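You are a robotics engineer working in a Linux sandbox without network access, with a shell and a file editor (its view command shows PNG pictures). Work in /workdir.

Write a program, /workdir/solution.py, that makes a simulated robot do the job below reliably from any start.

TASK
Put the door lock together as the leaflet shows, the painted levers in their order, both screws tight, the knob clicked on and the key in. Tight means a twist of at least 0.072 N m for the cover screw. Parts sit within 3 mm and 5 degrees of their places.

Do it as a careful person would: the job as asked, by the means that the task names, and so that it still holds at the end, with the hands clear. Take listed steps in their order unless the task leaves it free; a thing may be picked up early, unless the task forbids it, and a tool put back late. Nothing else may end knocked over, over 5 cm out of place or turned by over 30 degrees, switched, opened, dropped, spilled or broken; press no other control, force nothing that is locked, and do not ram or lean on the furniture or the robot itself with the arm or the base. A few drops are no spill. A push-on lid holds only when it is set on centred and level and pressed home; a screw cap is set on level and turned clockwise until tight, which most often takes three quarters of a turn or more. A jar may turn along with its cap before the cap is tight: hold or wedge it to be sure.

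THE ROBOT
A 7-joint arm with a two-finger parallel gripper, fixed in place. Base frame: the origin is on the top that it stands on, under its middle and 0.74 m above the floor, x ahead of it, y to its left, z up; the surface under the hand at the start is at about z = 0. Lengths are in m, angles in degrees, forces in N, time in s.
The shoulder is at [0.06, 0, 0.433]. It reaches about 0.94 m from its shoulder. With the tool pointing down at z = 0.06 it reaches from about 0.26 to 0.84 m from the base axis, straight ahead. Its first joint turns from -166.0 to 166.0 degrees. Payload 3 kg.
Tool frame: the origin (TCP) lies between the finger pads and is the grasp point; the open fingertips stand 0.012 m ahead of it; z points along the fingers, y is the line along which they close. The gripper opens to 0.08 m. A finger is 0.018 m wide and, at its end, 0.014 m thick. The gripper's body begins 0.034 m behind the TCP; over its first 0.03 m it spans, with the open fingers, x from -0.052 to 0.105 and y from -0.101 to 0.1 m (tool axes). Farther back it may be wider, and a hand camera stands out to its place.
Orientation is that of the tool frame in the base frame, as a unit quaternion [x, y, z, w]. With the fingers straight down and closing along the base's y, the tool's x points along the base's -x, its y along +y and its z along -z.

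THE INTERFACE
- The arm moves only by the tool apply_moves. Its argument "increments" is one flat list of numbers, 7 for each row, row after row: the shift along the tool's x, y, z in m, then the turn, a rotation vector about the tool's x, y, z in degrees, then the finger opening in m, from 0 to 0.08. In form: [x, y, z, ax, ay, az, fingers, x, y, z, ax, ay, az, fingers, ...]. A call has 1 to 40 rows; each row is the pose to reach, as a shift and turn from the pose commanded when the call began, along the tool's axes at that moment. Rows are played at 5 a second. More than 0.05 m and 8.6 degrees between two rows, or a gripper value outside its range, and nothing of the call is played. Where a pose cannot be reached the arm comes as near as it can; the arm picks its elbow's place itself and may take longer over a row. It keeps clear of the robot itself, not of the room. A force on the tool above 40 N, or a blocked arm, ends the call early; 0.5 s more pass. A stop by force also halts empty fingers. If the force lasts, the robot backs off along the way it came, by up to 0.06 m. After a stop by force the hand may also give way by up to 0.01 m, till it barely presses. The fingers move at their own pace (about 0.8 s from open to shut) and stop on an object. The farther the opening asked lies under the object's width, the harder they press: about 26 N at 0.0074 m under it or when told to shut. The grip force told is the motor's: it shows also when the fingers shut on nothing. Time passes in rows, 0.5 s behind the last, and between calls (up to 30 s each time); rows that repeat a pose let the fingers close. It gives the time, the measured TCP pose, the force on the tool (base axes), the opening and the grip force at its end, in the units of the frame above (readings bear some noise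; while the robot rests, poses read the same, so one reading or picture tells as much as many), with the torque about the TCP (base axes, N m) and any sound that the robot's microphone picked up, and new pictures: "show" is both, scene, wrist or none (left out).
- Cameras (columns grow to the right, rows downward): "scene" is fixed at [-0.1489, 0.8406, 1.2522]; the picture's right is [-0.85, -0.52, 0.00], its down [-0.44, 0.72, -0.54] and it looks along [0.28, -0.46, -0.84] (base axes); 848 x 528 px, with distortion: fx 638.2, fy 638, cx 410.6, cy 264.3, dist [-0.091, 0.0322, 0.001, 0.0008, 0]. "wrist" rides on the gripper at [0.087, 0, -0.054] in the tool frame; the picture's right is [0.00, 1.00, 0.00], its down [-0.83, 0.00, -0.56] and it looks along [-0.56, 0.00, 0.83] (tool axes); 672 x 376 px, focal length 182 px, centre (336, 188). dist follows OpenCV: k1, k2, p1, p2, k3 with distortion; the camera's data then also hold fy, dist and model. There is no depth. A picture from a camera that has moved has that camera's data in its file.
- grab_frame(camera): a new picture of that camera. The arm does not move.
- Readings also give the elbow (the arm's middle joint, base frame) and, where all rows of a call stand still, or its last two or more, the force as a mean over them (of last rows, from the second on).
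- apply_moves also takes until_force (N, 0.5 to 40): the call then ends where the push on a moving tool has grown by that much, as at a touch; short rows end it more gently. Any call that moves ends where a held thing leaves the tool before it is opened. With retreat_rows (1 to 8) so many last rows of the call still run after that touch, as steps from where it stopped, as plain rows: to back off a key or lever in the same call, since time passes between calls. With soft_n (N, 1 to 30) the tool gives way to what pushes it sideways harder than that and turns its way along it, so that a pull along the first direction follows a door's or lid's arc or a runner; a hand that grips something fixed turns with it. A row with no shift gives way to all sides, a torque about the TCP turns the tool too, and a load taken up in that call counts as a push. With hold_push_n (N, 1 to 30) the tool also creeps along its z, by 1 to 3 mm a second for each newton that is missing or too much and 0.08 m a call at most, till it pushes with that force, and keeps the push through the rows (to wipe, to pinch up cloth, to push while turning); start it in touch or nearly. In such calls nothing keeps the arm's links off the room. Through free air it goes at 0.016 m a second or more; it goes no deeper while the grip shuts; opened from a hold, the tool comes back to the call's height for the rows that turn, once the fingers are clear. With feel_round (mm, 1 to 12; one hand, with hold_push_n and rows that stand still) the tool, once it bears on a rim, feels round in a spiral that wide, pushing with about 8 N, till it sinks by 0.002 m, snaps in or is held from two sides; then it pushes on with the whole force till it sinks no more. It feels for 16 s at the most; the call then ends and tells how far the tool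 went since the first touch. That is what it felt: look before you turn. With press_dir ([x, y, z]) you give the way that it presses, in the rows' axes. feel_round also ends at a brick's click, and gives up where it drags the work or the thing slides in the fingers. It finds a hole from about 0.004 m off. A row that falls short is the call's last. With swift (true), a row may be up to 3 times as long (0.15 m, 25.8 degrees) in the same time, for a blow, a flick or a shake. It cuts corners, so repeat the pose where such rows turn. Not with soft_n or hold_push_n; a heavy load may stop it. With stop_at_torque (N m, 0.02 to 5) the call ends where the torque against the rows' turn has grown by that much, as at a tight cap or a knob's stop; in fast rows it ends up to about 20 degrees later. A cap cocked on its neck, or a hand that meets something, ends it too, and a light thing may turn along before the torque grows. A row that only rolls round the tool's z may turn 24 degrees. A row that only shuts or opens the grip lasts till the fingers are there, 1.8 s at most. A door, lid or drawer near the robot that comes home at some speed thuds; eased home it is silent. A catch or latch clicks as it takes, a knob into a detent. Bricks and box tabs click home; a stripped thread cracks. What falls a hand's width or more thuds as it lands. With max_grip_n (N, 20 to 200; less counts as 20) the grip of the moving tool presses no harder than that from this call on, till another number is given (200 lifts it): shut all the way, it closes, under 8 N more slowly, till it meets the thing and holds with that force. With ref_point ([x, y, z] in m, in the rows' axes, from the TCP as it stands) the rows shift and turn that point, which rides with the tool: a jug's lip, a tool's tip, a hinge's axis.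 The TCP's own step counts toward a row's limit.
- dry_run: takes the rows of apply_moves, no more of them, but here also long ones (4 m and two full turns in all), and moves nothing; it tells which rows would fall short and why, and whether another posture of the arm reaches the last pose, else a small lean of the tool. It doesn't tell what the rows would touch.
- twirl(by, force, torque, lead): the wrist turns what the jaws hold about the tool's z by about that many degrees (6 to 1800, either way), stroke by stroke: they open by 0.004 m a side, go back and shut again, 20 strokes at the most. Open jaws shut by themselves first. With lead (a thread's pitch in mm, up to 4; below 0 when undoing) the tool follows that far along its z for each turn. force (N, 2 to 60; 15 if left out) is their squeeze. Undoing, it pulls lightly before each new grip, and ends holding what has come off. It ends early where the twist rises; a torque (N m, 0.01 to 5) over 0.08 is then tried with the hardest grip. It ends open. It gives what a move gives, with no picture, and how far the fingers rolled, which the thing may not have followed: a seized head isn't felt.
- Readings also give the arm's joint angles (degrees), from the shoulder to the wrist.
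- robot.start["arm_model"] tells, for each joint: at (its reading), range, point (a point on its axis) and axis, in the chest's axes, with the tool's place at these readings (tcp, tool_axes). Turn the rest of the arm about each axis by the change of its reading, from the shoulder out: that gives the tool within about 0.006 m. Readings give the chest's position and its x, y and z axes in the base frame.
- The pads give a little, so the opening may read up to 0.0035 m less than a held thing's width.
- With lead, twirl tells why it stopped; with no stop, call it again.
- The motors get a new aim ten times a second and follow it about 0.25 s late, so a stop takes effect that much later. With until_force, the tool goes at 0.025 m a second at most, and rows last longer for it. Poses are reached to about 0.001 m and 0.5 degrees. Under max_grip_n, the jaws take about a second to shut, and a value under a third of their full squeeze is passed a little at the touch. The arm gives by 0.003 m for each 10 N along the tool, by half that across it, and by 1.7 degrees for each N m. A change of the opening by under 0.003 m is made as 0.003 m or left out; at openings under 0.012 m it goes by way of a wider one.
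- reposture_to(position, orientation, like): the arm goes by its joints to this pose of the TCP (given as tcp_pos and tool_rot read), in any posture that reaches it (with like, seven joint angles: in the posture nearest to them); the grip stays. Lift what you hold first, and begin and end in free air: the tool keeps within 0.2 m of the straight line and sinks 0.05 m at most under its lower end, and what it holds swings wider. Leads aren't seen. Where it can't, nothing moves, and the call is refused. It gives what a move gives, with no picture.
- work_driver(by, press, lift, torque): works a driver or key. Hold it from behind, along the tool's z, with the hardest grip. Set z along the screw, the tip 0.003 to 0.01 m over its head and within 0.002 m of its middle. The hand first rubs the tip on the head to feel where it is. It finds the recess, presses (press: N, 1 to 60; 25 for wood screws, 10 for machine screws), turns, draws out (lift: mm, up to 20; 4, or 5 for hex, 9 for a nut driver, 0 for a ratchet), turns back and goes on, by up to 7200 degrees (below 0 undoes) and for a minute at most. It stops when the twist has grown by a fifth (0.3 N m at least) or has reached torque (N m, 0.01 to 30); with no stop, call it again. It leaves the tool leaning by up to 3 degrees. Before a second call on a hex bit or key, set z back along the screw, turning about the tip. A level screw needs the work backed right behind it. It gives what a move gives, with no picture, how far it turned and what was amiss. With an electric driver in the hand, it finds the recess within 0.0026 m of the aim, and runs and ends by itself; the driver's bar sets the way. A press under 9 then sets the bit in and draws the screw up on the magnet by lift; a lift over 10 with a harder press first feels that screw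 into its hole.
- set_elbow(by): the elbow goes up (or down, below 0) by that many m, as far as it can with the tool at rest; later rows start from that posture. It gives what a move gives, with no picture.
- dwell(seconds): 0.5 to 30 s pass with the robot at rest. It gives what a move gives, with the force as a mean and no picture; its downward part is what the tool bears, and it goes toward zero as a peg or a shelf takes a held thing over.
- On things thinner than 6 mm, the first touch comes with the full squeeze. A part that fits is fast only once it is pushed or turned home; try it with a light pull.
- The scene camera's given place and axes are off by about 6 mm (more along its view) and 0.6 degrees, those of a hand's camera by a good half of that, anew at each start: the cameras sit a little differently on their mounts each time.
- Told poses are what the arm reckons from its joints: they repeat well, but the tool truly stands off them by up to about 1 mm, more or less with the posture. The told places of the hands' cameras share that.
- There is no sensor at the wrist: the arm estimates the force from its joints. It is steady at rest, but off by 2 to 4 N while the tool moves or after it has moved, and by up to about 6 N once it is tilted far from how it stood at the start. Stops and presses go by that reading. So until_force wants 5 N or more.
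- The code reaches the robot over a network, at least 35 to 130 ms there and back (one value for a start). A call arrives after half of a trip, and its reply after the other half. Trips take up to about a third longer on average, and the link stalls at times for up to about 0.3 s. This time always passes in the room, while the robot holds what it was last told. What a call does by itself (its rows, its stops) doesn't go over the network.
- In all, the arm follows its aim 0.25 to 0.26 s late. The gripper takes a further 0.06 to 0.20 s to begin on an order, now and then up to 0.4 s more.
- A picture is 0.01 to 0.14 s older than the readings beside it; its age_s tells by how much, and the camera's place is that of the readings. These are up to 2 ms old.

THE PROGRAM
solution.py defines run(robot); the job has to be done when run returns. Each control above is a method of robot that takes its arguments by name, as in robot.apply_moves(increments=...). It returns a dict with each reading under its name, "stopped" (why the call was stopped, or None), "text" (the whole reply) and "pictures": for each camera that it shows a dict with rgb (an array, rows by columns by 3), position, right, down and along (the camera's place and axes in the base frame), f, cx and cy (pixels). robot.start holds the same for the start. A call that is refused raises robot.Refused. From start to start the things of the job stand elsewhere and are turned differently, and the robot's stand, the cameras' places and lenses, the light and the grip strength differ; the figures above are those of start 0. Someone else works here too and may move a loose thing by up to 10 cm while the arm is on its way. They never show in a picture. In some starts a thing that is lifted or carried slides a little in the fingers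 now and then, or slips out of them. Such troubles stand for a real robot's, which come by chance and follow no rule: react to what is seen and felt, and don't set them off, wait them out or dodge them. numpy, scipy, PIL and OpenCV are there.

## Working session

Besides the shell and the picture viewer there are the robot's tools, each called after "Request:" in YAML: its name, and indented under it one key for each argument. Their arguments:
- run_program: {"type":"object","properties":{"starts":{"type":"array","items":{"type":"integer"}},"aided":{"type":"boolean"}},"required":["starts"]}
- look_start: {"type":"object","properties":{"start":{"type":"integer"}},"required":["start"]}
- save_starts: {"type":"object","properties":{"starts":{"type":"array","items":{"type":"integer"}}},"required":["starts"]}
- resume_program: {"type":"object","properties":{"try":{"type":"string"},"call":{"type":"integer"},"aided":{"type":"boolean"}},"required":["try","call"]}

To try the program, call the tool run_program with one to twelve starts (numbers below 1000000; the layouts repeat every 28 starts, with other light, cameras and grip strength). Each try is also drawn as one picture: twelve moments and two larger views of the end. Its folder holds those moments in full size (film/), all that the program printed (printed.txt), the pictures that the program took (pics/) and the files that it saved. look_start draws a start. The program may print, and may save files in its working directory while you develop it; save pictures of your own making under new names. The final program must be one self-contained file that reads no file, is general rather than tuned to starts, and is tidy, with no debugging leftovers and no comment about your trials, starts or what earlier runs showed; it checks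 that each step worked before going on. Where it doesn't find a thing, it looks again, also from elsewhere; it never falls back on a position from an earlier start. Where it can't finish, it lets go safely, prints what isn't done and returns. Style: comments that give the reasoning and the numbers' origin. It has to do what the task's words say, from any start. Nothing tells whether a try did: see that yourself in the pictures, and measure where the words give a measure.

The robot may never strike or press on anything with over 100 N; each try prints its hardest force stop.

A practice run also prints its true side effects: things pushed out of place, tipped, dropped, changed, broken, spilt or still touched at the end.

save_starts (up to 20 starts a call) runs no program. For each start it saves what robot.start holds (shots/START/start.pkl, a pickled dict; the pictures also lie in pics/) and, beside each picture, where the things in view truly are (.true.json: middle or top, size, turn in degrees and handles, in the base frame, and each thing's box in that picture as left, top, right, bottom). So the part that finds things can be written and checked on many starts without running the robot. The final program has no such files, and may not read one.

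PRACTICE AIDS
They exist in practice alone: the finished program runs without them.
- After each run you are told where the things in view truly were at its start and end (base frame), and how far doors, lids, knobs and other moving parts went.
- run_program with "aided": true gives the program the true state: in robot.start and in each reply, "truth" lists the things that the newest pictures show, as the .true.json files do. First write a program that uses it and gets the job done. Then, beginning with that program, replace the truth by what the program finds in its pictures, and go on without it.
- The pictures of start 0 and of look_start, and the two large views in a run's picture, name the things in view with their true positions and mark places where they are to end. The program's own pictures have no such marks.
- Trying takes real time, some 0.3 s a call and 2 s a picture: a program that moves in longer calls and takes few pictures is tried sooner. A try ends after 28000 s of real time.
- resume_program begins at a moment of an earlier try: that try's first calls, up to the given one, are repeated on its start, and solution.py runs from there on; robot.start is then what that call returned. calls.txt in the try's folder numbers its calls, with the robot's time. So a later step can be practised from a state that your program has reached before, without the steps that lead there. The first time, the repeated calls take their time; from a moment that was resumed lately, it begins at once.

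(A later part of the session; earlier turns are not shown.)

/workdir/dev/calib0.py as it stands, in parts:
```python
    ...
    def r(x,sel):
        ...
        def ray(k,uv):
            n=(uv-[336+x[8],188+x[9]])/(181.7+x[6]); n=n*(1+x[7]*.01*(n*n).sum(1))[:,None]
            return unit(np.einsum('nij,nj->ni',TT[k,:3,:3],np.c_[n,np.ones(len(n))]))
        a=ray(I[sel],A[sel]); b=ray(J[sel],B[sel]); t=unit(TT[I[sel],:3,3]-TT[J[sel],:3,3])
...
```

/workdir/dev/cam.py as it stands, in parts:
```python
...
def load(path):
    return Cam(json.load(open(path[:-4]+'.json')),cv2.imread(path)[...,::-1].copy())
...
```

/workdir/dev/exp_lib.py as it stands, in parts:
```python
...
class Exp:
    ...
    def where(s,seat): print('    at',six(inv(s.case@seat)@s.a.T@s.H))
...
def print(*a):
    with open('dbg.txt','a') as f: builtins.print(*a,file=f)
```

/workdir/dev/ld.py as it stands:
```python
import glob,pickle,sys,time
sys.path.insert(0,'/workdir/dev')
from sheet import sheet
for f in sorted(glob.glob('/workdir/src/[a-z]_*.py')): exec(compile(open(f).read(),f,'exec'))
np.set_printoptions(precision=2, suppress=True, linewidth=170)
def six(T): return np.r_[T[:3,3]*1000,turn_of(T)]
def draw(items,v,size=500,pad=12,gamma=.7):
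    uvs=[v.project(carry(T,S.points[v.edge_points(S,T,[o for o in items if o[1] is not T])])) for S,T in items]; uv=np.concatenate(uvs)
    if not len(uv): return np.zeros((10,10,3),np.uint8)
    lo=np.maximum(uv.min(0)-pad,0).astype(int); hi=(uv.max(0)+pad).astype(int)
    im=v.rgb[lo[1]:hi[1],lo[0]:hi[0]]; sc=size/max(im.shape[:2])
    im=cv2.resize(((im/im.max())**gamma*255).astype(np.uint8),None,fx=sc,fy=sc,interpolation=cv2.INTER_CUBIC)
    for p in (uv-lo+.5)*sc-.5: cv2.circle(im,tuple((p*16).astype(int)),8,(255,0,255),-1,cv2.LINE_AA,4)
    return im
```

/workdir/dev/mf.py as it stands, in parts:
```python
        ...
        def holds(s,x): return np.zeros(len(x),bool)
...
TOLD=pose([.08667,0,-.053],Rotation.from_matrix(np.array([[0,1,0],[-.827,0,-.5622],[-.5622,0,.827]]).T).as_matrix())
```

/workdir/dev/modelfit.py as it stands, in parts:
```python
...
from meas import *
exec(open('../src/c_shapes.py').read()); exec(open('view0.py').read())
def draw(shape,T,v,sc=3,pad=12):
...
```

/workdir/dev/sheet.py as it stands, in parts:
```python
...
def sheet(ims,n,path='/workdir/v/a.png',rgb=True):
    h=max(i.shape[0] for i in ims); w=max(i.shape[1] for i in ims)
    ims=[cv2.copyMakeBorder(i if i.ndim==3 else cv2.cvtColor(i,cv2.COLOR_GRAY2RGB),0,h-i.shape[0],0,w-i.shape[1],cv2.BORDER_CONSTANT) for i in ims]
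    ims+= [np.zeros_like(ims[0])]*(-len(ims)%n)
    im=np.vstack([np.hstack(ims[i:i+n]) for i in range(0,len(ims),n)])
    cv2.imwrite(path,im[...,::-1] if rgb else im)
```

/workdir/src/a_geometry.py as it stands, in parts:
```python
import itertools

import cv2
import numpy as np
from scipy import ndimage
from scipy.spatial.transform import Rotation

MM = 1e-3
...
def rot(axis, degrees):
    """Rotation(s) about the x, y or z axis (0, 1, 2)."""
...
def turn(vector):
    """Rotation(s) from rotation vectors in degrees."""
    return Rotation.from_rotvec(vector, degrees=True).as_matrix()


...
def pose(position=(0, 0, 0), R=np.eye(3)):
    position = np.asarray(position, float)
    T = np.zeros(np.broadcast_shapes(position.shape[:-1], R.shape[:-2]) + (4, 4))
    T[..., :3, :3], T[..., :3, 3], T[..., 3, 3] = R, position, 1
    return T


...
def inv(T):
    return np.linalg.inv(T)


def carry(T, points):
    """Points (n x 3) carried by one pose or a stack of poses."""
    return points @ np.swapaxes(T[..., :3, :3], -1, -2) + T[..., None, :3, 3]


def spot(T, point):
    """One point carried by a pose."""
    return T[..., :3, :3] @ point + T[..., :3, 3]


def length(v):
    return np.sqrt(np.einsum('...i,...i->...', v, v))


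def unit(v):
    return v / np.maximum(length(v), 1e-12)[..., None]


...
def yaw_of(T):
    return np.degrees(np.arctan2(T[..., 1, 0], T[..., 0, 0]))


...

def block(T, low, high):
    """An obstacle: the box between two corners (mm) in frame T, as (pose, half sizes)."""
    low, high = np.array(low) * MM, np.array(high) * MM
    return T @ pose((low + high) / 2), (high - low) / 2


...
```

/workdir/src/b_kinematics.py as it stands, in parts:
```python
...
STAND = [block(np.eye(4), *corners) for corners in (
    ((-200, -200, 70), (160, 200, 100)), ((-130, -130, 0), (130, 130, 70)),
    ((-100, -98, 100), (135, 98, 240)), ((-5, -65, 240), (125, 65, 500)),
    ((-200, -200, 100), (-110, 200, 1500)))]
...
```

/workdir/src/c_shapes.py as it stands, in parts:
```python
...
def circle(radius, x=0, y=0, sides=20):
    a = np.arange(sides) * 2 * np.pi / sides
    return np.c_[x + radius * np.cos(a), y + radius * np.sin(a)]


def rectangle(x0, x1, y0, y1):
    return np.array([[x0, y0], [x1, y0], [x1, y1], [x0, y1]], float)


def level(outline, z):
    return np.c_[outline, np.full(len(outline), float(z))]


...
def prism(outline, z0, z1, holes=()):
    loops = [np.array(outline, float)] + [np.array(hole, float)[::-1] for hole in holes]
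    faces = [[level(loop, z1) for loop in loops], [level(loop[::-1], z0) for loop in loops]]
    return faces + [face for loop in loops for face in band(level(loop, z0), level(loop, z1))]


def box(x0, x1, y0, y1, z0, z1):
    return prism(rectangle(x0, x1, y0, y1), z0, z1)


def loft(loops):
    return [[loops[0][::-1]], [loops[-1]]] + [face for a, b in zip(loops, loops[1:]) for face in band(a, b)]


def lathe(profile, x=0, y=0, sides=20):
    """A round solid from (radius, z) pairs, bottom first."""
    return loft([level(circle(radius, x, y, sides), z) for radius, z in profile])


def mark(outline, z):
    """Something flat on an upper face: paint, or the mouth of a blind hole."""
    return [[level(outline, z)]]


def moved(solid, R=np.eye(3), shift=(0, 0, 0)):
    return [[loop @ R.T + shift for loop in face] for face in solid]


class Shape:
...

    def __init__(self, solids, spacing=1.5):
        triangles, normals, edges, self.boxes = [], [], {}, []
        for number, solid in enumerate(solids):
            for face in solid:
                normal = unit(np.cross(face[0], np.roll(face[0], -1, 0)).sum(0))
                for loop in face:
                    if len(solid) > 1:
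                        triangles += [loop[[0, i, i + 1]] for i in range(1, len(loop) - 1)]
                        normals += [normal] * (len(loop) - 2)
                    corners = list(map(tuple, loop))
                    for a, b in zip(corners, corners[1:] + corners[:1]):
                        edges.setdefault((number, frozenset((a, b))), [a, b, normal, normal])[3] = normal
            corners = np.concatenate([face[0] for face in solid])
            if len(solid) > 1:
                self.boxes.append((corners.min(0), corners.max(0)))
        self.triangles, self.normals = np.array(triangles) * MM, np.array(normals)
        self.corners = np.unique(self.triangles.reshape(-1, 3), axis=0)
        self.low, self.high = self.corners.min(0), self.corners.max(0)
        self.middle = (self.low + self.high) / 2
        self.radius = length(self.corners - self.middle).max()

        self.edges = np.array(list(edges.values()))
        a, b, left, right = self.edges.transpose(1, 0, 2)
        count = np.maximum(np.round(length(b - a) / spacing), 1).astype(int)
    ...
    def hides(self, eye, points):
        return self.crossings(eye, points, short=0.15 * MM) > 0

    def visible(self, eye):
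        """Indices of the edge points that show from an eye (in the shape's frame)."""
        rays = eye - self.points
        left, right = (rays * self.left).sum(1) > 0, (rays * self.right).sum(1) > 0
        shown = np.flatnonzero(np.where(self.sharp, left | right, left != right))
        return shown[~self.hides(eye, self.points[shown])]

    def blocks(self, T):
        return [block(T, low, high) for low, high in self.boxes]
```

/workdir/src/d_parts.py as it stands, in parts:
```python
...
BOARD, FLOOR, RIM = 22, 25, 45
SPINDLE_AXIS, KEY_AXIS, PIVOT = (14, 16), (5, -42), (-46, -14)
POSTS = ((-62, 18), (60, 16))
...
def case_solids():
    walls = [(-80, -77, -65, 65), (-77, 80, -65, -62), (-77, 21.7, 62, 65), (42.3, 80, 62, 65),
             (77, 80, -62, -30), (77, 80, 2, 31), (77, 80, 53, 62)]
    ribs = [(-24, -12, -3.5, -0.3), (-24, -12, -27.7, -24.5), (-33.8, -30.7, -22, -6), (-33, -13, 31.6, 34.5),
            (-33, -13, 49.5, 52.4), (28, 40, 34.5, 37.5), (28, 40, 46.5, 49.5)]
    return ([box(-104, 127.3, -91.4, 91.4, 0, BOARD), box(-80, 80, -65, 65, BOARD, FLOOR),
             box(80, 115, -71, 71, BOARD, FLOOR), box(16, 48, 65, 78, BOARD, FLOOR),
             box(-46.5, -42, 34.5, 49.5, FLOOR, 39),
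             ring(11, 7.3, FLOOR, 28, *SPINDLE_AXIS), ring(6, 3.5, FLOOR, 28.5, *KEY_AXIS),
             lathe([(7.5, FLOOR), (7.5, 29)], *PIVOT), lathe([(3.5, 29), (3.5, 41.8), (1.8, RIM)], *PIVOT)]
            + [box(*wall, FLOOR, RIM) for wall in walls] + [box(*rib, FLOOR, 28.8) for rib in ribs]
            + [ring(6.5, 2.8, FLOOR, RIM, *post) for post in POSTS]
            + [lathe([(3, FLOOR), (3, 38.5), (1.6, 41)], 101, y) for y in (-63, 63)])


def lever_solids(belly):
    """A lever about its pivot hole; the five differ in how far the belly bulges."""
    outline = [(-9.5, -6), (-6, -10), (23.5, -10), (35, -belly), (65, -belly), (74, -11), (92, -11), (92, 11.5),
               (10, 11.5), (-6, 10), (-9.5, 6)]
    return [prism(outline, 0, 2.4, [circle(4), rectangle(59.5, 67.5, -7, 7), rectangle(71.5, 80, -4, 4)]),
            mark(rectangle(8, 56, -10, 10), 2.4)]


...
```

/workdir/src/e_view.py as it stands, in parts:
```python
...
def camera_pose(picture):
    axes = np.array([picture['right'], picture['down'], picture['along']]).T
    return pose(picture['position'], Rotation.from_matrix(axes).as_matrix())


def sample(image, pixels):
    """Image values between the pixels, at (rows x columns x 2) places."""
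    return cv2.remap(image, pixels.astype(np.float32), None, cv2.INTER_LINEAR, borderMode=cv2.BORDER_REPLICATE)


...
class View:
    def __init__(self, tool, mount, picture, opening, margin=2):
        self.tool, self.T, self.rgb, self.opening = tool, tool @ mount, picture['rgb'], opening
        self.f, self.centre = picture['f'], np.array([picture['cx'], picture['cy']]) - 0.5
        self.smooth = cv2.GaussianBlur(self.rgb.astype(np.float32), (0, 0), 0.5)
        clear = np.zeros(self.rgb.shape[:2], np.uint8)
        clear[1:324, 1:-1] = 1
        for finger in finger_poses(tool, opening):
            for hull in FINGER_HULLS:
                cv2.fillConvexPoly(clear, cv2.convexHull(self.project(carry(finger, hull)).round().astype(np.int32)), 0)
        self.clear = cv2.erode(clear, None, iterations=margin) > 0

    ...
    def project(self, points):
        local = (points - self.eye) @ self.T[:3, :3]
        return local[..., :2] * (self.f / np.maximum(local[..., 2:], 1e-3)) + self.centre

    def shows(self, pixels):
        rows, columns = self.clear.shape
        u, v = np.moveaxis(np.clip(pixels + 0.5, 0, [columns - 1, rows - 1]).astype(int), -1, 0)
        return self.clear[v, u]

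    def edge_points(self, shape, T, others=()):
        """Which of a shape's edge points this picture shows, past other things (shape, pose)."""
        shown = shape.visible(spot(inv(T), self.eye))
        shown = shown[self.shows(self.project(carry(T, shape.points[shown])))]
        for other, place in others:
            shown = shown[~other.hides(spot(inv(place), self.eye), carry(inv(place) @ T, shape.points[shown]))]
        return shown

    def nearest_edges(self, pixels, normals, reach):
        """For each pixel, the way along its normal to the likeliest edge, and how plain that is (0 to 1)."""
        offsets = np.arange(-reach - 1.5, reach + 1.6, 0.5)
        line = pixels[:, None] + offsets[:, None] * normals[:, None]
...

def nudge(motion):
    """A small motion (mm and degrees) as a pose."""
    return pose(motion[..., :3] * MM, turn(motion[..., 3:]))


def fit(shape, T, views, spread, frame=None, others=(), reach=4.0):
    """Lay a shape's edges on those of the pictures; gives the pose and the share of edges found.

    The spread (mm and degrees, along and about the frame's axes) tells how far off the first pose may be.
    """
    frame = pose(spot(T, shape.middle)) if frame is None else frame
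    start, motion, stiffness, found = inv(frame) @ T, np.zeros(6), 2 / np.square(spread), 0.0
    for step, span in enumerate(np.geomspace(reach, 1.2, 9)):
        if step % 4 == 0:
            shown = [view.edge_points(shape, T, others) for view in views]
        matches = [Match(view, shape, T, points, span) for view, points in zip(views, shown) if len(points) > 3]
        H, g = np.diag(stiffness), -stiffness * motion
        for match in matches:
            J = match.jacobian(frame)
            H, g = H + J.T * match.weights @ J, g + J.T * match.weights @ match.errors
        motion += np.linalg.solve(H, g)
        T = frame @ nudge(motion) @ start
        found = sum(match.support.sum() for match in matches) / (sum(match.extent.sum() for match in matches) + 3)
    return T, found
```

View /workdir/v/a.png

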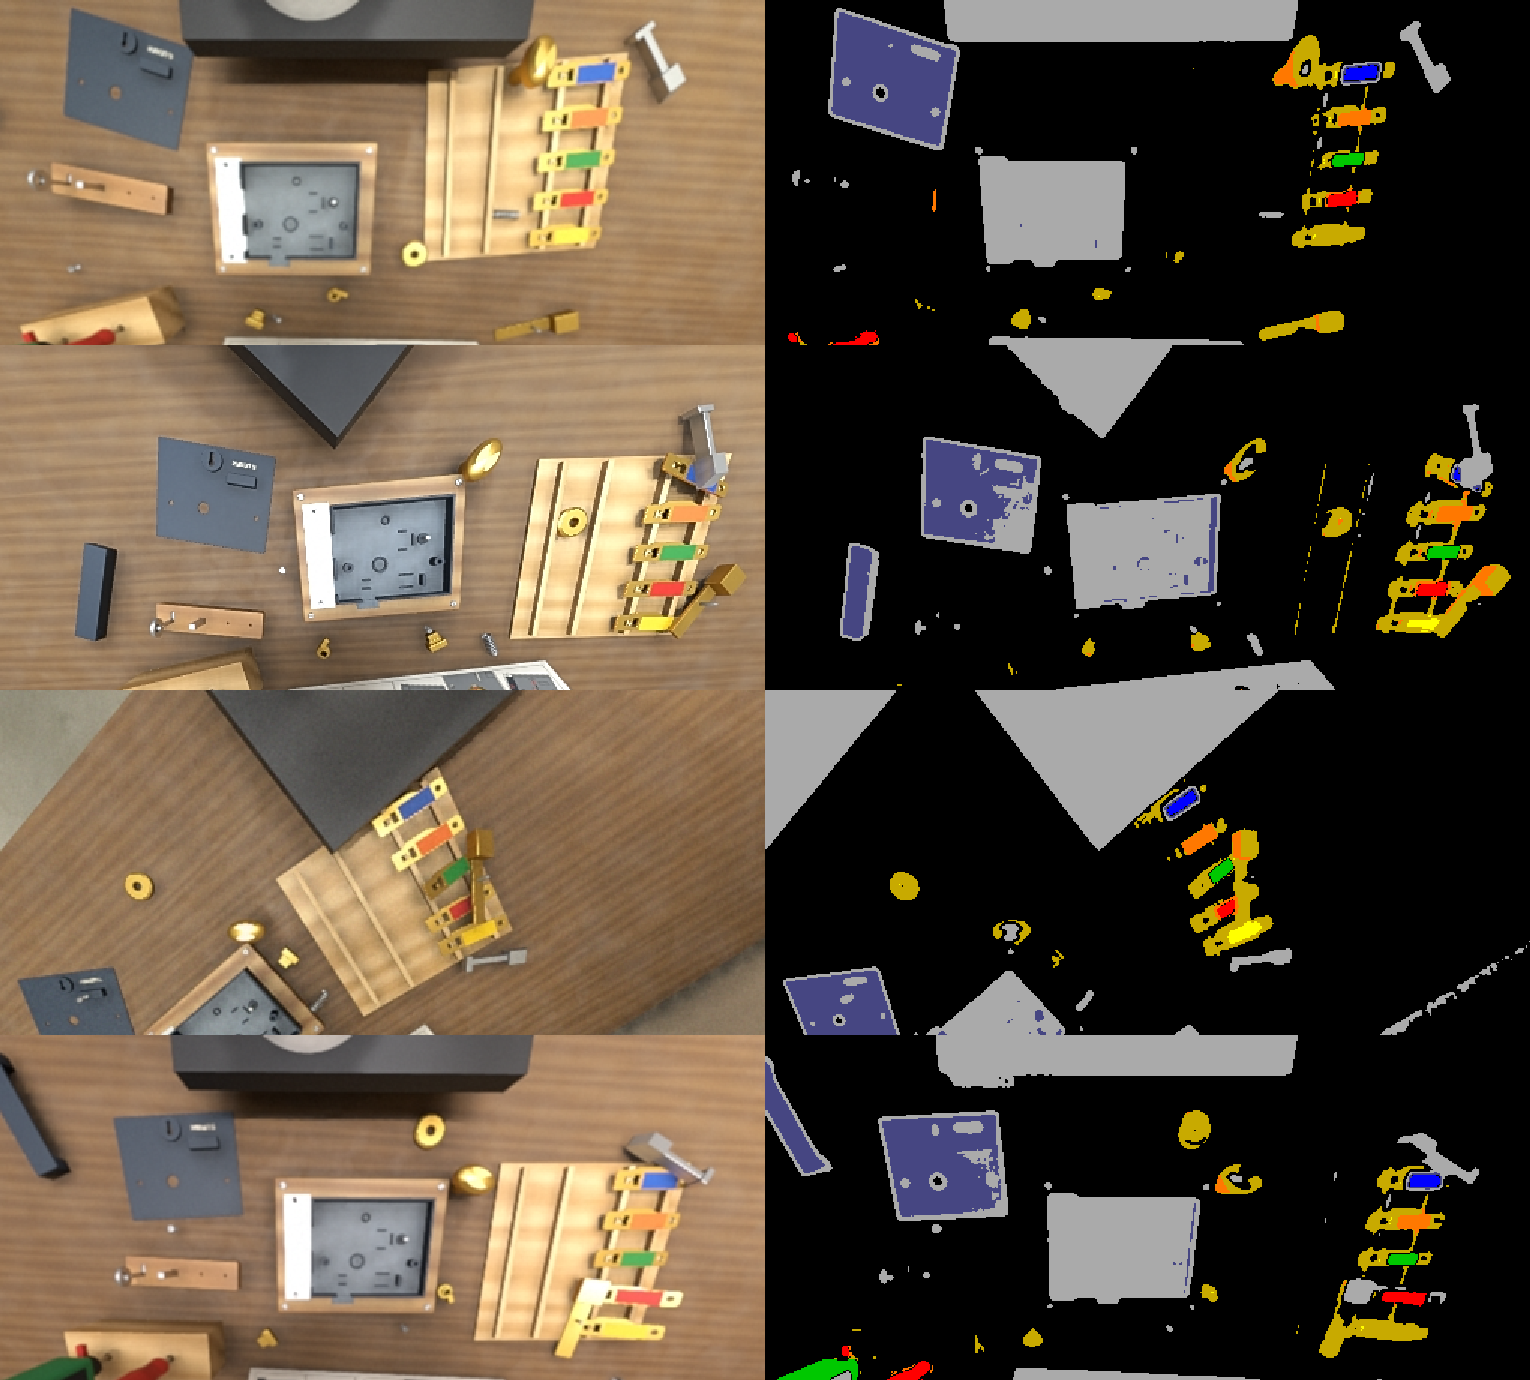

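```bash
cd /workdir; python3 - <<'E'
s=open('src/a_geometry.py').read()
s=s.replace("import itertools\n\n","").replace("from scipy import ndimage\n","from scipy.spatial import ConvexHull\n")
i=s.index("def block(")
s=s[:i]+'''def nudge(motion):
    """Small motion(s), in mm and degrees, as pose(s)."""
    return pose(motion[..., :3] * MM, turn(motion[..., 3:]))


def block(T, low, high, round_=False):
    """An obstacle: the box, or upright cylinder, between two corners (mm) in frame T."""
    low, high = np.array(low) * MM, np.array(high) * MM
    return T @ pose((low + high) / 2), (high - low) / 2, round_


def nearby(blocks, points, margin):
    low, high = points.min(0) - margin, points.max(0) + margin
    return [(T, half, round_) for T, half, round_ in blocks
            if (np.abs(T[:3, 3] - (low + high) / 2) < np.abs(T[:3, :3]) @ half + (high - low) / 2).all()]


def gap(points, radii, blocks, horizon=0.04):
    """Least distance (up to the horizon) between spheres (... x n x 3) and blocks; negative where they overlap."""
    best = np.full(points.shape[:-2], horizon)
    if not points.size:
        return best
    flat = np.ascontiguousarray(points.reshape(-1, 3).T, np.float32)
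    for T, half, round_ in nearby(blocks, flat.T, horizon + np.max(radii)):
        R = T[:3, :3].T.astype(np.float32)
        d = np.abs(R @ flat - (R @ T[:3, 3:]).astype(np.float32))
        if round_:
            d[0], d[1] = np.sqrt(d[0] * d[0] + d[1] * d[1]), -1
        d -= half[:, None].astype(np.float32)
        outside = np.maximum(d, 0)
        d = np.sqrt((outside * outside).sum(0)) + np.minimum(d.max(0), 0)
        best = np.minimum(best, (d.reshape(points.shape[:-1]) - radii).min(-1))
    return best


def shadowed(eye, points, blocks):
    """Which points (n x 3) the blocks hide from an eye."""
    hidden = np.zeros(len(points), bool)
    for T, half, _ in nearby(blocks, np.r_[points, [eye]], 0):
        origin, rays = (eye - T[:3, 3]) @ T[:3, :3], T[:3, :3].T @ (points - eye).T + 1e-12
        a, b = (-half - origin)[:, None] / rays, (half - origin)[:, None] / rays
        hidden |= np.maximum(np.minimum(a, b).max(0), 0) < np.minimum(np.maximum(a, b).min(0), 1)
    return hidden
'''
open('src/a_geometry.py','w').write(s)

s=open('src/c_shapes.py').read()
s=s.replace('''    def __init__(self, solids, spacing=1.5):
''','''    def __init__(self, solids, spacing=1.5):
''').replace('''                self.boxes.append((corners.min(0), corners.max(0)))
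''','''                low, high = corners.min(0), corners.max(0)
                round_ = length((corners - (low + high) / 2)[:, :2]).max() < 0.51 * (high - low)[:2].min()
                self.boxes.append((low, high, round_))
''').replace("return [block(T, low, high) for low, high in self.boxes]","return [block(T, *bounds) for bounds in self.boxes]")
s+='''

class Thing(Shape):
    """A shape with what the search needs: its colour, points that have it, and the ways it can lie."""

    def __init__(self, colour, solids, coloured=None, stance=None, spacing=1.5):
        super().__init__(solids, spacing)
        rng = np.random.default_rng(0)
        inner = rng.uniform(self.low, self.high, (1500, 3))
        inner = inner[self.holds(inner)]
        self.colour, self.centre, self.loose = colour, inner.mean(0), stance is None
        self.swatches = inner[:48] if coloured is None else rng.uniform(*coloured, (48, 3)) * MM
        self.rests = np.array([stance]) if stance is not None else self.stable_rests(rng)

        # Edge points for the search, those first that show from most sides.
        shown = np.full(len(self.points), 0.3 if self.loose else 1e-6) * np.where(self.sharp, 1, 0.3)
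        for eye in rot(2, np.arange(10, 360, 45)) @ np.array([0.15, 0, 0.25]) + self.middle:
            shown[self.visible(eye)] += 1
        self.samples = np.argsort(rng.exponential(size=len(shown)) / (shown * length(self.steps)))

    def stable_rests(self, rng):
        """Upright for one half; for the other, on faces of the hull that the centre of mass lies over."""
        hull = ConvexHull(self.corners)
        normals, offsets = hull.equations[:, :3], hull.equations[:, 3]
        feet = self.centre - normals * (normals @ self.centre + offsets)[:, None]
        a, b, c = self.corners[hull.simplices].transpose(1, 0, 2)
        chance = length(np.cross(b - a, c - a)) * ((feet @ normals.T + offsets).max(1) < 0.01 * MM)
        return np.array([np.eye(3)] * 24 + [Rotation.align_vectors(-Z, normal)[0].as_matrix()
                                            for normal in rng.choice(normals, 24, p=chance / chance.sum())])

    def foot(self, T):
        """Height of the lowest corner."""
        return (T[..., 2, :3] @ self.corners.T).min(-1) + T[..., 2, 3]
'''
open('src/c_shapes.py','w').write(s)

s=open('src/d_parts.py').read()
i=s.index("def lever_solids")
s=s[:i].replace("""for y in (-63, 63)])""","""for y in (-63, 63)]
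            + [lathe([(4.5, BOARD), (4.5, 23.5)], x, y) for x in (-94, 117.3) for y in (-81.4, 81.4)])""")+'''def lever(colour, belly):
    """A lever about its pivot hole; the five differ in how far the belly bulges."""
    outline = [(-9.5, -6), (-6, -10), (23.5, -10), (35, -belly), (65, -belly), (74, -11), (92, -11), (92, 11.5),
               (10, 11.5), (-6, 10), (-9.5, 6)]
    return Thing(colour, [prism(outline, 0, 2.4, [circle(4), rectangle(59.5, 67.5, -7, 7), rectangle(71.5, 80, -4, 4)]),
                          mark(rectangle(8, 56, -10, 10), 2.4)], ((9, -9, 2.4), (55, 9, 2.4)))


def knob_solids():
    rings = ((20, 11.6, 26), (25.9, 16.1, 30), (27, 16.5, 40.4), (24.5, 13.4, 44), (18.1, 10, 47.7))
    return [lathe([(11, 0), (11, 26)]), loft([level(circle(1) * [a, b], z) for a, b, z in rings])]


UPRIGHT, LEAFLET_LEAN = np.eye(3), rot(0, 59)
SCREW = Thing('grey', [lathe([(2.3, 0), (2.3, 12)]), lathe([(4.3, 12), (4.3, 14.5), (3.3, 16)])], spacing=1)
THINGS = {
    'case': Thing('grey', case_solids(), ((-75, -60, 25), (112, 60, 27)), UPRIGHT),
    'leaflet': Thing('grey', [box(-211, 211, 0, 307, -1, 0)], None, LEAFLET_LEAN, 4),
    'drivers': Thing('green', [box(-95, 95, -35, 35, 0, 70), box(21.5, 63.5, -21, 21, 100, 226),
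                               lathe([(14, 100), (14, 196)], -40.5, 0)], ((25, -17, 130), (60, 17, 226)), UPRIGHT, 4),
    'rack': Thing('wood', [box(-130, 130, -128, 128, 0, 6)]
                  + [box(x - 4, x + 4, -128, 128, 6, 15) for x in (-102, -42, 40, 100.5)], None, UPRIGHT, 4),
    'pin block': Thing('wood', [box(-79, 79, -20, 20, 0, 23)], None, UPRIGHT, 2),
    'cover': Thing('grey', [prism(rectangle(-80, 80, -65, 65), 0, 2.5,
                                  [circle(3.1, *POSTS[0]), circle(3.1, *POSTS[1]), circle(7.7, *SPINDLE_AXIS)]),
                            box(-57.4, -18.2, -33.5, -20.3, 2.5, 12.5), lathe([(14, 2.5), (14, 8.5)], 5, -46),
                            mark(circle(3.8, *KEY_AXIS), 8.5), mark(rectangle(2.6, 7.4, -55.4, -45), 8.5)]),
    'keep': Thing('grey', [box(-15.5, 15.5, -71, 71, 21.5, 24), box(12.6, 15.5, -71, 71, 0, 21.5),
                           box(-15.5, 12.6, -71, -55, 0, 21.5), box(-15.5, 12.6, 55, 71, 0, 21.5)]),
    'red lever': lever('red', 13.3), 'blue lever': lever('blue', 15.5), 'green lever': lever('green', 14),
    'orange lever': lever('orange', 16), 'yellow lever': lever('yellow', 17),
    'latch bolt': Thing('grey', [box(-50.5, -43.4, -12, 10.6, 0, 15), box(-43.4, 12.7, -2, 6, 0, 13), moved(
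        prism([(12.7, 0), (50.3, 0), (50.3, 2.8), (37.8, 17), (12.7, 17)], -12, 8), rot(0, 90))]),
    'deadbolt': Thing('brass', [box(-62, 25.4, -10, 10, 0, 3), box(25.4, 62, -15, 15, 0, 16),
                                lathe([(3, 3), (3, 16.5), (1.6, 19)], -2.7, 0)]),
    'knob': Thing('brass', knob_solids()),
    'rose': Thing('brass', [lathe([(20, 0), (20, 7.5), (17.3, 10)], sides=32), mark(circle(6.1), 10)]),
    'snib': Thing('brass', [box(-14, 14, 2.3, 12.3, 0, 19), box(-9.3, 9.3, -3.2, 2.3, 0, 14),
                            box(-8, 8, -12.3, -3.2, 0, 14)]),
    'follower': Thing('brass', [lathe([(6.8, 0), (6.8, 3.5)]), lathe([(10, 3.5), (10, 16.5)]),
                                box(-9, -2.2, 4, 20.5, 4, 14.6),
                                prism(circle(6.8), 16.5, 22.5, [rectangle(-4.3, 4.3, -4.3, 4.3)])]),
    'key': Thing('grey', [moved(prism(circle(13, 0, 60), -2.1, 2.1, [circle(5.6, 0, 62)]), rot(2, 90) @ rot(0, 90)),
                          lathe([(3, 0), (3, 48)]), box(-1.5, 1.5, -13, -2, 5, 18)]),
    'spindle': Thing('grey', [box(-4, 4, -4, 4, 0, 56)]),
    'spring': Thing('grey', [moved(lathe([(7, -18), (7, 18)]), rot(1, 90), (0, 0, 7))]),
    'first screw': SCREW, 'second screw': SCREW,
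}
'''
open('src/d_parts.py','w').write(s)

s=open('src/e_view.py').read()
i=s.index("def nudge"); j=s.index("def fit(")
s=s[:i]+s[j:]
s=s.replace("self.smooth = cv2.GaussianBlur(self.rgb.astype(np.float32), (0, 0), 0.5)","self.smooth = cv2.GaussianBlur(self.rgb, (0, 0), 0.5)")
s=s.replace("""    return cv2.remap(image, pixels.astype(np.float32), None, cv2.INTER_LINEAR, borderMode=cv2.BORDER_REPLICATE)""","""    return cv2.remap(image, pixels.astype(np.float32), None, cv2.INTER_LINEAR,
                     borderMode=cv2.BORDER_REPLICATE).astype(np.float32)""")
s=s.replace("""        for other, place in others:
            shown = shown[~other.hides(spot(inv(place), self.eye), carry(inv(place) @ T, shape.points[shown]))]
""","""        for other, place in others:
            points = carry(T, shape.points[shown])
            behind = shadowed(self.eye, points, [block(place, other.low / MM, other.high / MM)])
            if behind.any():
                behind[behind] = other.hides(spot(inv(place), self.eye), carry(inv(place), points[behind]))
                shown = shown[~behind]
""")
open('src/e_view.py','w').write(s)
E
cat > src/g_search.py <<'E'
# ----------------------------------------------------------------------------
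# Searching pictures for a thing whose pose is not known
# ----------------------------------------------------------------------------

COLOURS = ('grey', 'brass', 'red', 'blue', 'yellow', 'green', 'orange', 'wood')


def hues(rgb):
    """log(red / green) and log(green / blue): the same in light and shade."""
    logs = np.log(cv2.GaussianBlur(rgb.astype(np.float32), (0, 0), 0.7) + 10)
    return logs[..., :2] - logs[..., 1:]


def bench_hue(views):
    """The hue of the wooden bench. Colours are told against it, which takes out the camera's cast."""
    found = np.concatenate([hues(view.rgb)[view.clear][::20] for view in views])
    return np.median(found[np.abs(found.sum(1) - 0.6) < 0.3], 0)


class Evidence:
    """A picture's colour classes, and its sharp edges as far as no known thing accounts for them."""

    def __init__(self, view, wood):
        self.view = view
        a, b = np.moveaxis(hues(view.rgb) - wood, -1, 0)
        glare = (view.smooth[..., 0] > 240) & (view.smooth[..., 1] > 228)
        grey = (a + b < -0.22) & (a > -0.6) & (b > -0.62)
        classes = (grey, (b > 0.21) & (np.abs(a) < 0.35) | glare, (a > 0.33) & (b < 0.08), (a < -0.42) & (b < -0.58),
                   (b > 0.35) & (a < 0.1) & (a > -0.35), (a < -0.55) & (b > -0.3), (a > 0.1) & (b > 0.13), ~grey)
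        self.colours = np.packbits(np.stack(classes, -1), -1, 'little').ravel()

        # An edge's direction is kept as a complex number of twice its angle,
        # so that clutter, which runs every way, adds up to nothing.
        image = cv2.GaussianBlur(view.rgb.astype(np.float32), (0, 0), 0.6)
        slopes = cv2.Sobel(image, -1, 1, 0, scale=1 / 8) + 1j * cv2.Sobel(image, -1, 0, 1, scale=1 / 8)
        doubled = (slopes * slopes).sum(-1) + 1e-6
        strength, across = np.sqrt(np.abs(doubled)), np.sqrt(doubled / np.abs(doubled))
        pixels, step = np.stack(np.indices(strength.shape)[::-1], -1), np.stack([across.real, across.imag], -1)
        ridge = (strength >= sample(strength, pixels + step)) & (strength > sample(strength, pixels - step))
        plain = ridge * view.clear * np.clip((strength / (length(image) + 60) - 0.018) / 0.03, 0, 1)
        self.pixels = np.flatnonzero(plain)
        self.edges = (plain * across * across).ravel()[self.pixels].astype(np.complex64)
        self.owners = {}

    def explain(self, name, T, others):
        """Put the edges along a thing's own down to that thing."""
        thing, drawn = THINGS[name], np.zeros(self.view.clear.shape, np.uint8)
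        if self.view.shows(self.view.project(carry(T, thing.points[::7]))).any():
            shown = self.view.edge_points(thing, T, others)
            ends = thing.points[shown, None] + thing.steps[shown, None] * np.array([[-0.5], [0.5]])
            cv2.polylines(drawn, self.view.project(carry(T, ends)).round().astype(np.int32), False, 1, 2)
        self.owners[name] = drawn.ravel()[self.pixels] > 0

    def open_edges(self, blur):
        free = ~np.any([np.zeros(len(self.pixels), bool), *self.owners.values()], 0)
        image = np.zeros(self.view.clear.shape + (2,), np.float32)
        image.view(np.complex64).ravel()[self.pixels[free]] = self.edges[free] * (2.5 * blur)
        return cv2.GaussianBlur(image, (0, 0), blur).view(np.complex64).ravel()

    def index(self, x, y, z):
        """Pixel numbers for camera coordinates, and whether the picture shows them."""
        (rows, columns), scale = self.view.clear.shape, self.view.f / np.maximum(z, 1e-3)
        u = np.clip(x * scale + columns / 2, 0, columns - 1).astype(np.int32)
        pixels = np.clip(y * scale + rows / 2, 0, rows - 1).astype(np.int32) * columns + u
        return pixels, self.view.clear.ravel()[pixels]

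    def has(self, colour, pixels):
        return (self.colours[pixels] >> COLOURS.index(colour)) & 1


class Search:
    """Poses are drawn at random through pixels of the thing's colour; the best are then varied and sifted."""

    def __init__(self, thing, evidence, blocks, rng):
        self.thing, self.evidence, self.blocks, self.rng = thing, evidence, blocks, rng

    def view_weights(self, points):
        """How much each picture counts for a point: the five nearest that show it."""
        weights = np.zeros((len(self.evidence), len(points)), np.float32)
        for weight, picture in zip(weights, self.evidence):
            view = picture.view
            shown = np.flatnonzero(view.shows(view.project(points)))
            weight[shown] = ~shadowed(view.eye, points[shown], self.blocks) / length(points[shown] - view.eye)
        weights[weights < np.sort(weights, 0)[-5:][0]] = 0
        return weights / (weights.sum(0) + 1)

    def sight_lines(self, area):
        """Rays through pixels of the right colour next to open edges."""
        lines = []
        height = (self.thing.rests[0] @ self.thing.swatches.mean(0))[2]
        for picture in self.evidence:
            view = picture.view
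            pixels = np.flatnonzero(np.abs(picture.open_edges(2)) > 0.12)
            pixels = self.rng.permutation(pixels[picture.has(self.thing.colour, pixels) > 0])[:len(pixels) // 3 + 300]
            v, u = np.divmod(pixels, view.clear.shape[1])
            rays = np.c_[(np.c_[u, v] - view.centre) / view.f, np.ones(len(u))] @ view.T[:3, :3].T
            rays = rays[unit(rays)[:, 2] < -0.25]
            rays /= -rays[:, 2:]
            ends = view.eye + rays * (view.eye[2] - height)
            inside = gap(ends[:, None], 0, [area]) < 0
            rays, ends = rays[inside], ends[inside]
            rays = rays[~shadowed(view.eye, ends - rays * 0.05, self.blocks)]
            lines.append(np.c_[np.tile(view.eye, (len(rays), 1)), rays])
        return np.concatenate(lines)

    def guesses(self, lines, count):
        """Poses that put a point of the thing on a sight line: flat on the bench, or raised and free to tilt."""
        thing, rng = self.thing, self.rng
        lines, rest = lines[rng.integers(len(lines), size=count)], rng.integers(len(thing.rests), size=count)
        free = thing.loose & (rng.random(count) < 0.6)
        R = rot(2, rng.uniform(0, 360, count)) @ thing.rests[rest]
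        anchors = np.einsum('nij,nj->ni', R, thing.swatches[rng.integers(len(thing.swatches), size=count)])
        height = anchors[:, 2] - thing.foot(pose(R=thing.rests))[rest] + free * rng.triangular(0, 12, 62, count) * MM
        points = lines[:, :3] + lines[:, 3:] * (lines[:, 2] - height)[:, None]
        return pose(points - anchors, R), points, free

    def scores(self, poses, weights, samples, swatches, blur):
        """Agreement in edges (up to about 1) plus agreement in colour (up to 0.5)."""
        thing, chosen = self.thing, self.thing.samples[:samples]
        points, steps, left, right = (a[chosen].T.astype(np.float32)
                                      for a in (thing.points, unit(thing.steps), thing.left, thing.right))
        inner, total = thing.swatches[:swatches].T.astype(np.float32), np.zeros(len(poses))
        for weight, picture in zip(weights, self.evidence):
            seen = np.flatnonzero(weight)
            edges = picture.open_edges(blur) if len(seen) else None
            for some in (seen[first:first + 1000] for first in range(0, len(seen), 1000)):
                local = (inv(picture.view.T) @ poses[some]).astype(np.float32)
                R, shift = local[:, :3, :3].transpose(1, 0, 2), local[:, :3, 3:].transpose(1, 0, 2)
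                eyes = -(R * shift).sum(0)
                a, b = eyes @ left > (points * left).sum(0), eyes @ right > (points * right).sum(0)
                (x, y, z), (dx, dy, dz) = R @ points + shift, R @ steps
                pixels, shown = picture.index(x, y, z)
                due = (a != b) | a & thing.sharp[chosen]
                du, dv, edge = dx * z - x * dz, dy * z - y * dz, edges[pixels]
                agree = (edge.real * (dv * dv - du * du) - 2 * edge.imag * du * dv) / (du * du + dv * dv + 1e-9)
                shown &= due
                score = (np.clip(agree, -0.3, 1) * shown).sum(1) / (0.6 * shown.sum(1) + 0.4 * due.sum(1) + 2)
                pixels, shown = picture.index(*(R @ inner + shift))
                score += 0.5 * (picture.has(thing.colour, pixels) * shown).sum(1) / (0.6 * shown.sum(1) + 0.4 * swatches)
                total[some] += weight[some] * score
        return total

    def varied(self, poses, free, size):
        """The poses, each moved by about so many mm; now and then turned half round, as parts look alike that way."""
        thing, count = self.thing, len(poses)
        half = (thing.high - thing.low) / 2 / MM
        motion = self.rng.normal(size=(count, 6)) * size * self.rng.uniform(0.2, 1, (count, 1))
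        motion[:, 3:] = np.degrees(motion[:, 3:] / np.sqrt(half @ half - half * half + 25))
        motion *= self.rng.random((count, 6)) < 0.7
        spin = np.degrees(motion[:, 2] * MM / thing.radius) * ~free + 180 * (self.rng.random(count) < 0.08)
        motion[~free, 2:] = 0
        poses = pose(spot(poses, thing.middle) + motion[:, :3] * MM,
                     rot(2, spin) @ poses[:, :3, :3] @ turn(motion[:, 3:])) @ pose(-thing.middle)
        poses[:, 2, 3] -= np.minimum(thing.foot(poses), 0)
        return poses

    def distinct(self, poses, scores, count):
        """The best poses, leaving out those that nearly repeat a better one."""
        order = np.argsort(-scores)[:count * 8]
        marks = carry(poses[order], self.thing.points[self.thing.samples[:6]])
        kept, open_ = [], np.ones(len(order), bool)
        while open_.any() and len(kept) < count:
            kept.append(open_.argmax())
            open_ &= length(marks - marks[kept[-1]]).mean(1) > 2 * MM + 0.08 * self.thing.radius
        return order[kept]

    def run(self, area, count=30000):
        """Likely poses within an area, with their scores, the best first."""
        lines = self.sight_lines(area)
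        if not len(lines):
            return []
        poses, points, free = self.guesses(lines, count)
        weights = self.view_weights(points)
        agreed = sum(weight * picture.has(self.thing.colour, picture.index(*carry(inv(picture.view.T), points).T)[0])
                     for weight, picture in zip(weights, self.evidence))
        kept = np.argsort(-agreed)[:max(min((agreed > 0.5).sum(), count // 2), 300)]
        poses, weights, free = poses[kept], weights[:, kept], free[kept]
        size = 2 + 0.15 * self.thing.radius / MM
        blur = float(np.clip(size / 5, 1.2, 3.5))
        scores = self.scores(poses, weights, 48, 16, blur)
        for step, keep in enumerate((250, 180, 120, 80, 55, 40, 28, 20, 14, 10, 8, 8)):
            kept, brood = self.distinct(poses, scores, keep), 8 + 2 * step
            poses, weights, free = poses[kept], weights[:, kept], free[kept]
            if step in (3, 7):
                weights = self.view_weights(carry(poses, self.thing.swatches[:6]).reshape(-1, 3))
                weights = weights.reshape(len(weights), -1, 6).sum(-1)
                weights[weights < np.sort(weights, 0)[-5:][0]] = 0
                weights /= np.maximum(weights.sum(0), 3)
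            family = np.repeat(np.arange(len(poses)), brood)
            young = self.varied(poses[family], free[family], max(size * 0.76 ** step, 0.8))
            young[::brood] = poses
            scores = self.scores(young, weights[:, family], 70 + 20 * step, 24 + 2 * step, max(blur * 0.88 ** step, 1))
            best = scores.reshape(-1, brood).argmax(1) + np.arange(len(poses)) * brood
            poses, scores = young[best], scores[best] - 0.02 * free
        return [(poses[i], scores[i]) for i in self.distinct(poses, scores, 6)]
E
cat > dev/t.py <<'E'
from ld import *
from mf import TOLD
o=[]
for s in (3,5,18,20):
    L=pickle.load(open(f'../runs/013_start{s}/log.pkl','rb'))
    V=[View(camera_pose(l['pictures']['wrist'])@inv(TOLD),TOLD,l['pictures']['wrist'],.08,8) for l in L]
    t=time.time(); w=bench_hue(V); Ev=[Evidence(v,w) for v in V]; print('ev',time.time()-t); rng=np.random.default_rng(0); blocks=list(STAND); items=[]
    for n in list(THINGS)[:7]:
        t=time.time(); R=Search(THINGS[n],Ev,blocks,rng).run(block(np.eye(4),(-300,-1100,-100),(1100,1100,400)))
        T=R[0][0]; print(s,n,'%.1fs'%(time.time()-t),T[:3,3]*1000,yaw_of(T).round(),np.array([r[1] for r in R]))
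        blocks+=THINGS[n].blocks(T)
        for e in Ev: e.explain(n,T,items)
        items.append((THINGS[n],T))
    o.append(draw(items,V[{3:3,5:1,18:1,20:3}[s]],760))
sheet(o,2)
E
cd dev; python3 t.py
```

```text
ev 0.4376955032348633
3 case 0.6s [317.35 -14.     0.  ] -91.0 [0.84 0.61 0.6  0.6  0.6  0.6 ]
3 leaflet 0.6s [521.42  71.     0.52] -91.0 [0.85 0.8  0.67 0.65 0.63 0.63]
3 drivers 0.3s [ 483.27 -310.68    0.  ] -76.0 [0.72 0.58 0.53 0.52 0.51 0.49]
3 rack 0.6s [247.3  298.67   0.  ] -85.0 [0.88 0.8  0.79 0.72 0.67 0.65]
3 pin block 0.6s [ 285.55 -282.7     0.  ] 79.0 [1.06 0.98 0.96 0.91 0.9  0.88]
3 cover 0.6s [581.37 -31.25  63.99] -123.0 [0.75 0.74 0.72 0.7  0.7  0.7 ]
3 keep 0.6s [ 201.61 -512.9    32.85] -160.0 [0.84 0.83 0.81 0.81 0.8  0.78]
ev 0.35277795791625977
5 case 0.5s [ 284.28 -163.8     0.  ] -136.0 [0.97 0.71 0.63 0.63 0.62 0.62]
5 leaflet 0.6s [ 458.23 -272.58    0.52] -134.0 [0.85 0.77 0.75 0.74 0.72 0.71]
5 drivers 0.2s [ 192.93 -505.72    0.  ] -126.0 [0.82 0.69 0.65 0.65 0.63 0.59]
5 rack 0.7s [540.46  51.96   0.  ] -139.0 [0.96 0.95 0.91 0.85 0.78 0.77]
5 pin block 0.6s [ 148.36 -407.73    0.  ] -145.0 [1.12 1.02 0.99 0.95 0.92 0.92]
5 cover 0.6s [  47.36 -265.64    0.  ] -150.0 [1.01 0.77 0.75 0.72 0.72 0.71]
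5 keep 0.5s [  -9.2  -486.99    0.  ] 23.0 [1.18 0.87 0.84 0.84 0.83 0.82]
ev 0.3822603225708008
18 case 0.5s [416.07 315.99   0.  ] 0.0 [0.92 0.65 0.65 0.64 0.62 0.6 ]
18 leaflet 0.5s [394.43 510.74   0.52] -1.0 [0.87 0.66 0.66 0.66 0.64 0.62]
18 drivers 0.2s [686.82 500.25   0.  ] -166.0 [0.34 0.31 0.31 0.29 0.28 0.28]
18 rack 0.6s [107.31 327.18   0.  ] -7.0 [0.94 0.84 0.77 0.69 0.68 0.66]
18 pin block 0.6s [676.62 309.9    0.  ] -4.0 [0.95 0.78 0.71 0.69 0.69 0.69]
18 cover 0.6s [608.54 125.24   0.  ] -33.0 [0.94 0.91 0.77 0.76 0.73 0.73]
18 keep 0.6s [796.29 189.12   0.  ] 26.0 [0.9  0.88 0.85 0.82 0.8  0.78]
ev 0.40502166748046875
20 case 0.6s [317.54  82.46   0.  ] -90.0 [1.02 0.64 0.62 0.61 0.61 0.6 ]
20 leaflet 0.6s [519.54 117.44   0.52] -93.0 [0.89 0.74 0.72 0.72 0.68 0.65]
20 drivers 0.3s [ 461.21 -230.59    0.  ] -91.0 [0.8  0.61 0.59 0.58 0.56 0.55]
20 rack 0.7s [331.16 396.66   0.  ] -90.0 [0.99 0.93 0.88 0.81 0.75 0.73]
20 pin block 0.7s [ 350.85 -181.76    0.  ] -93.0 [1.16 1.   0.92 0.9  0.88 0.83]
20 cover 0.7s [ 208.43 -177.73    0.  ] -87.0 [1.01 0.94 0.82 0.8  0.77 0.73]
20 keep 0.6s [ 151.1  -370.78    0.  ] -68.0 [1.19 1.04 1.02 0.95 0.94 0.89]
```

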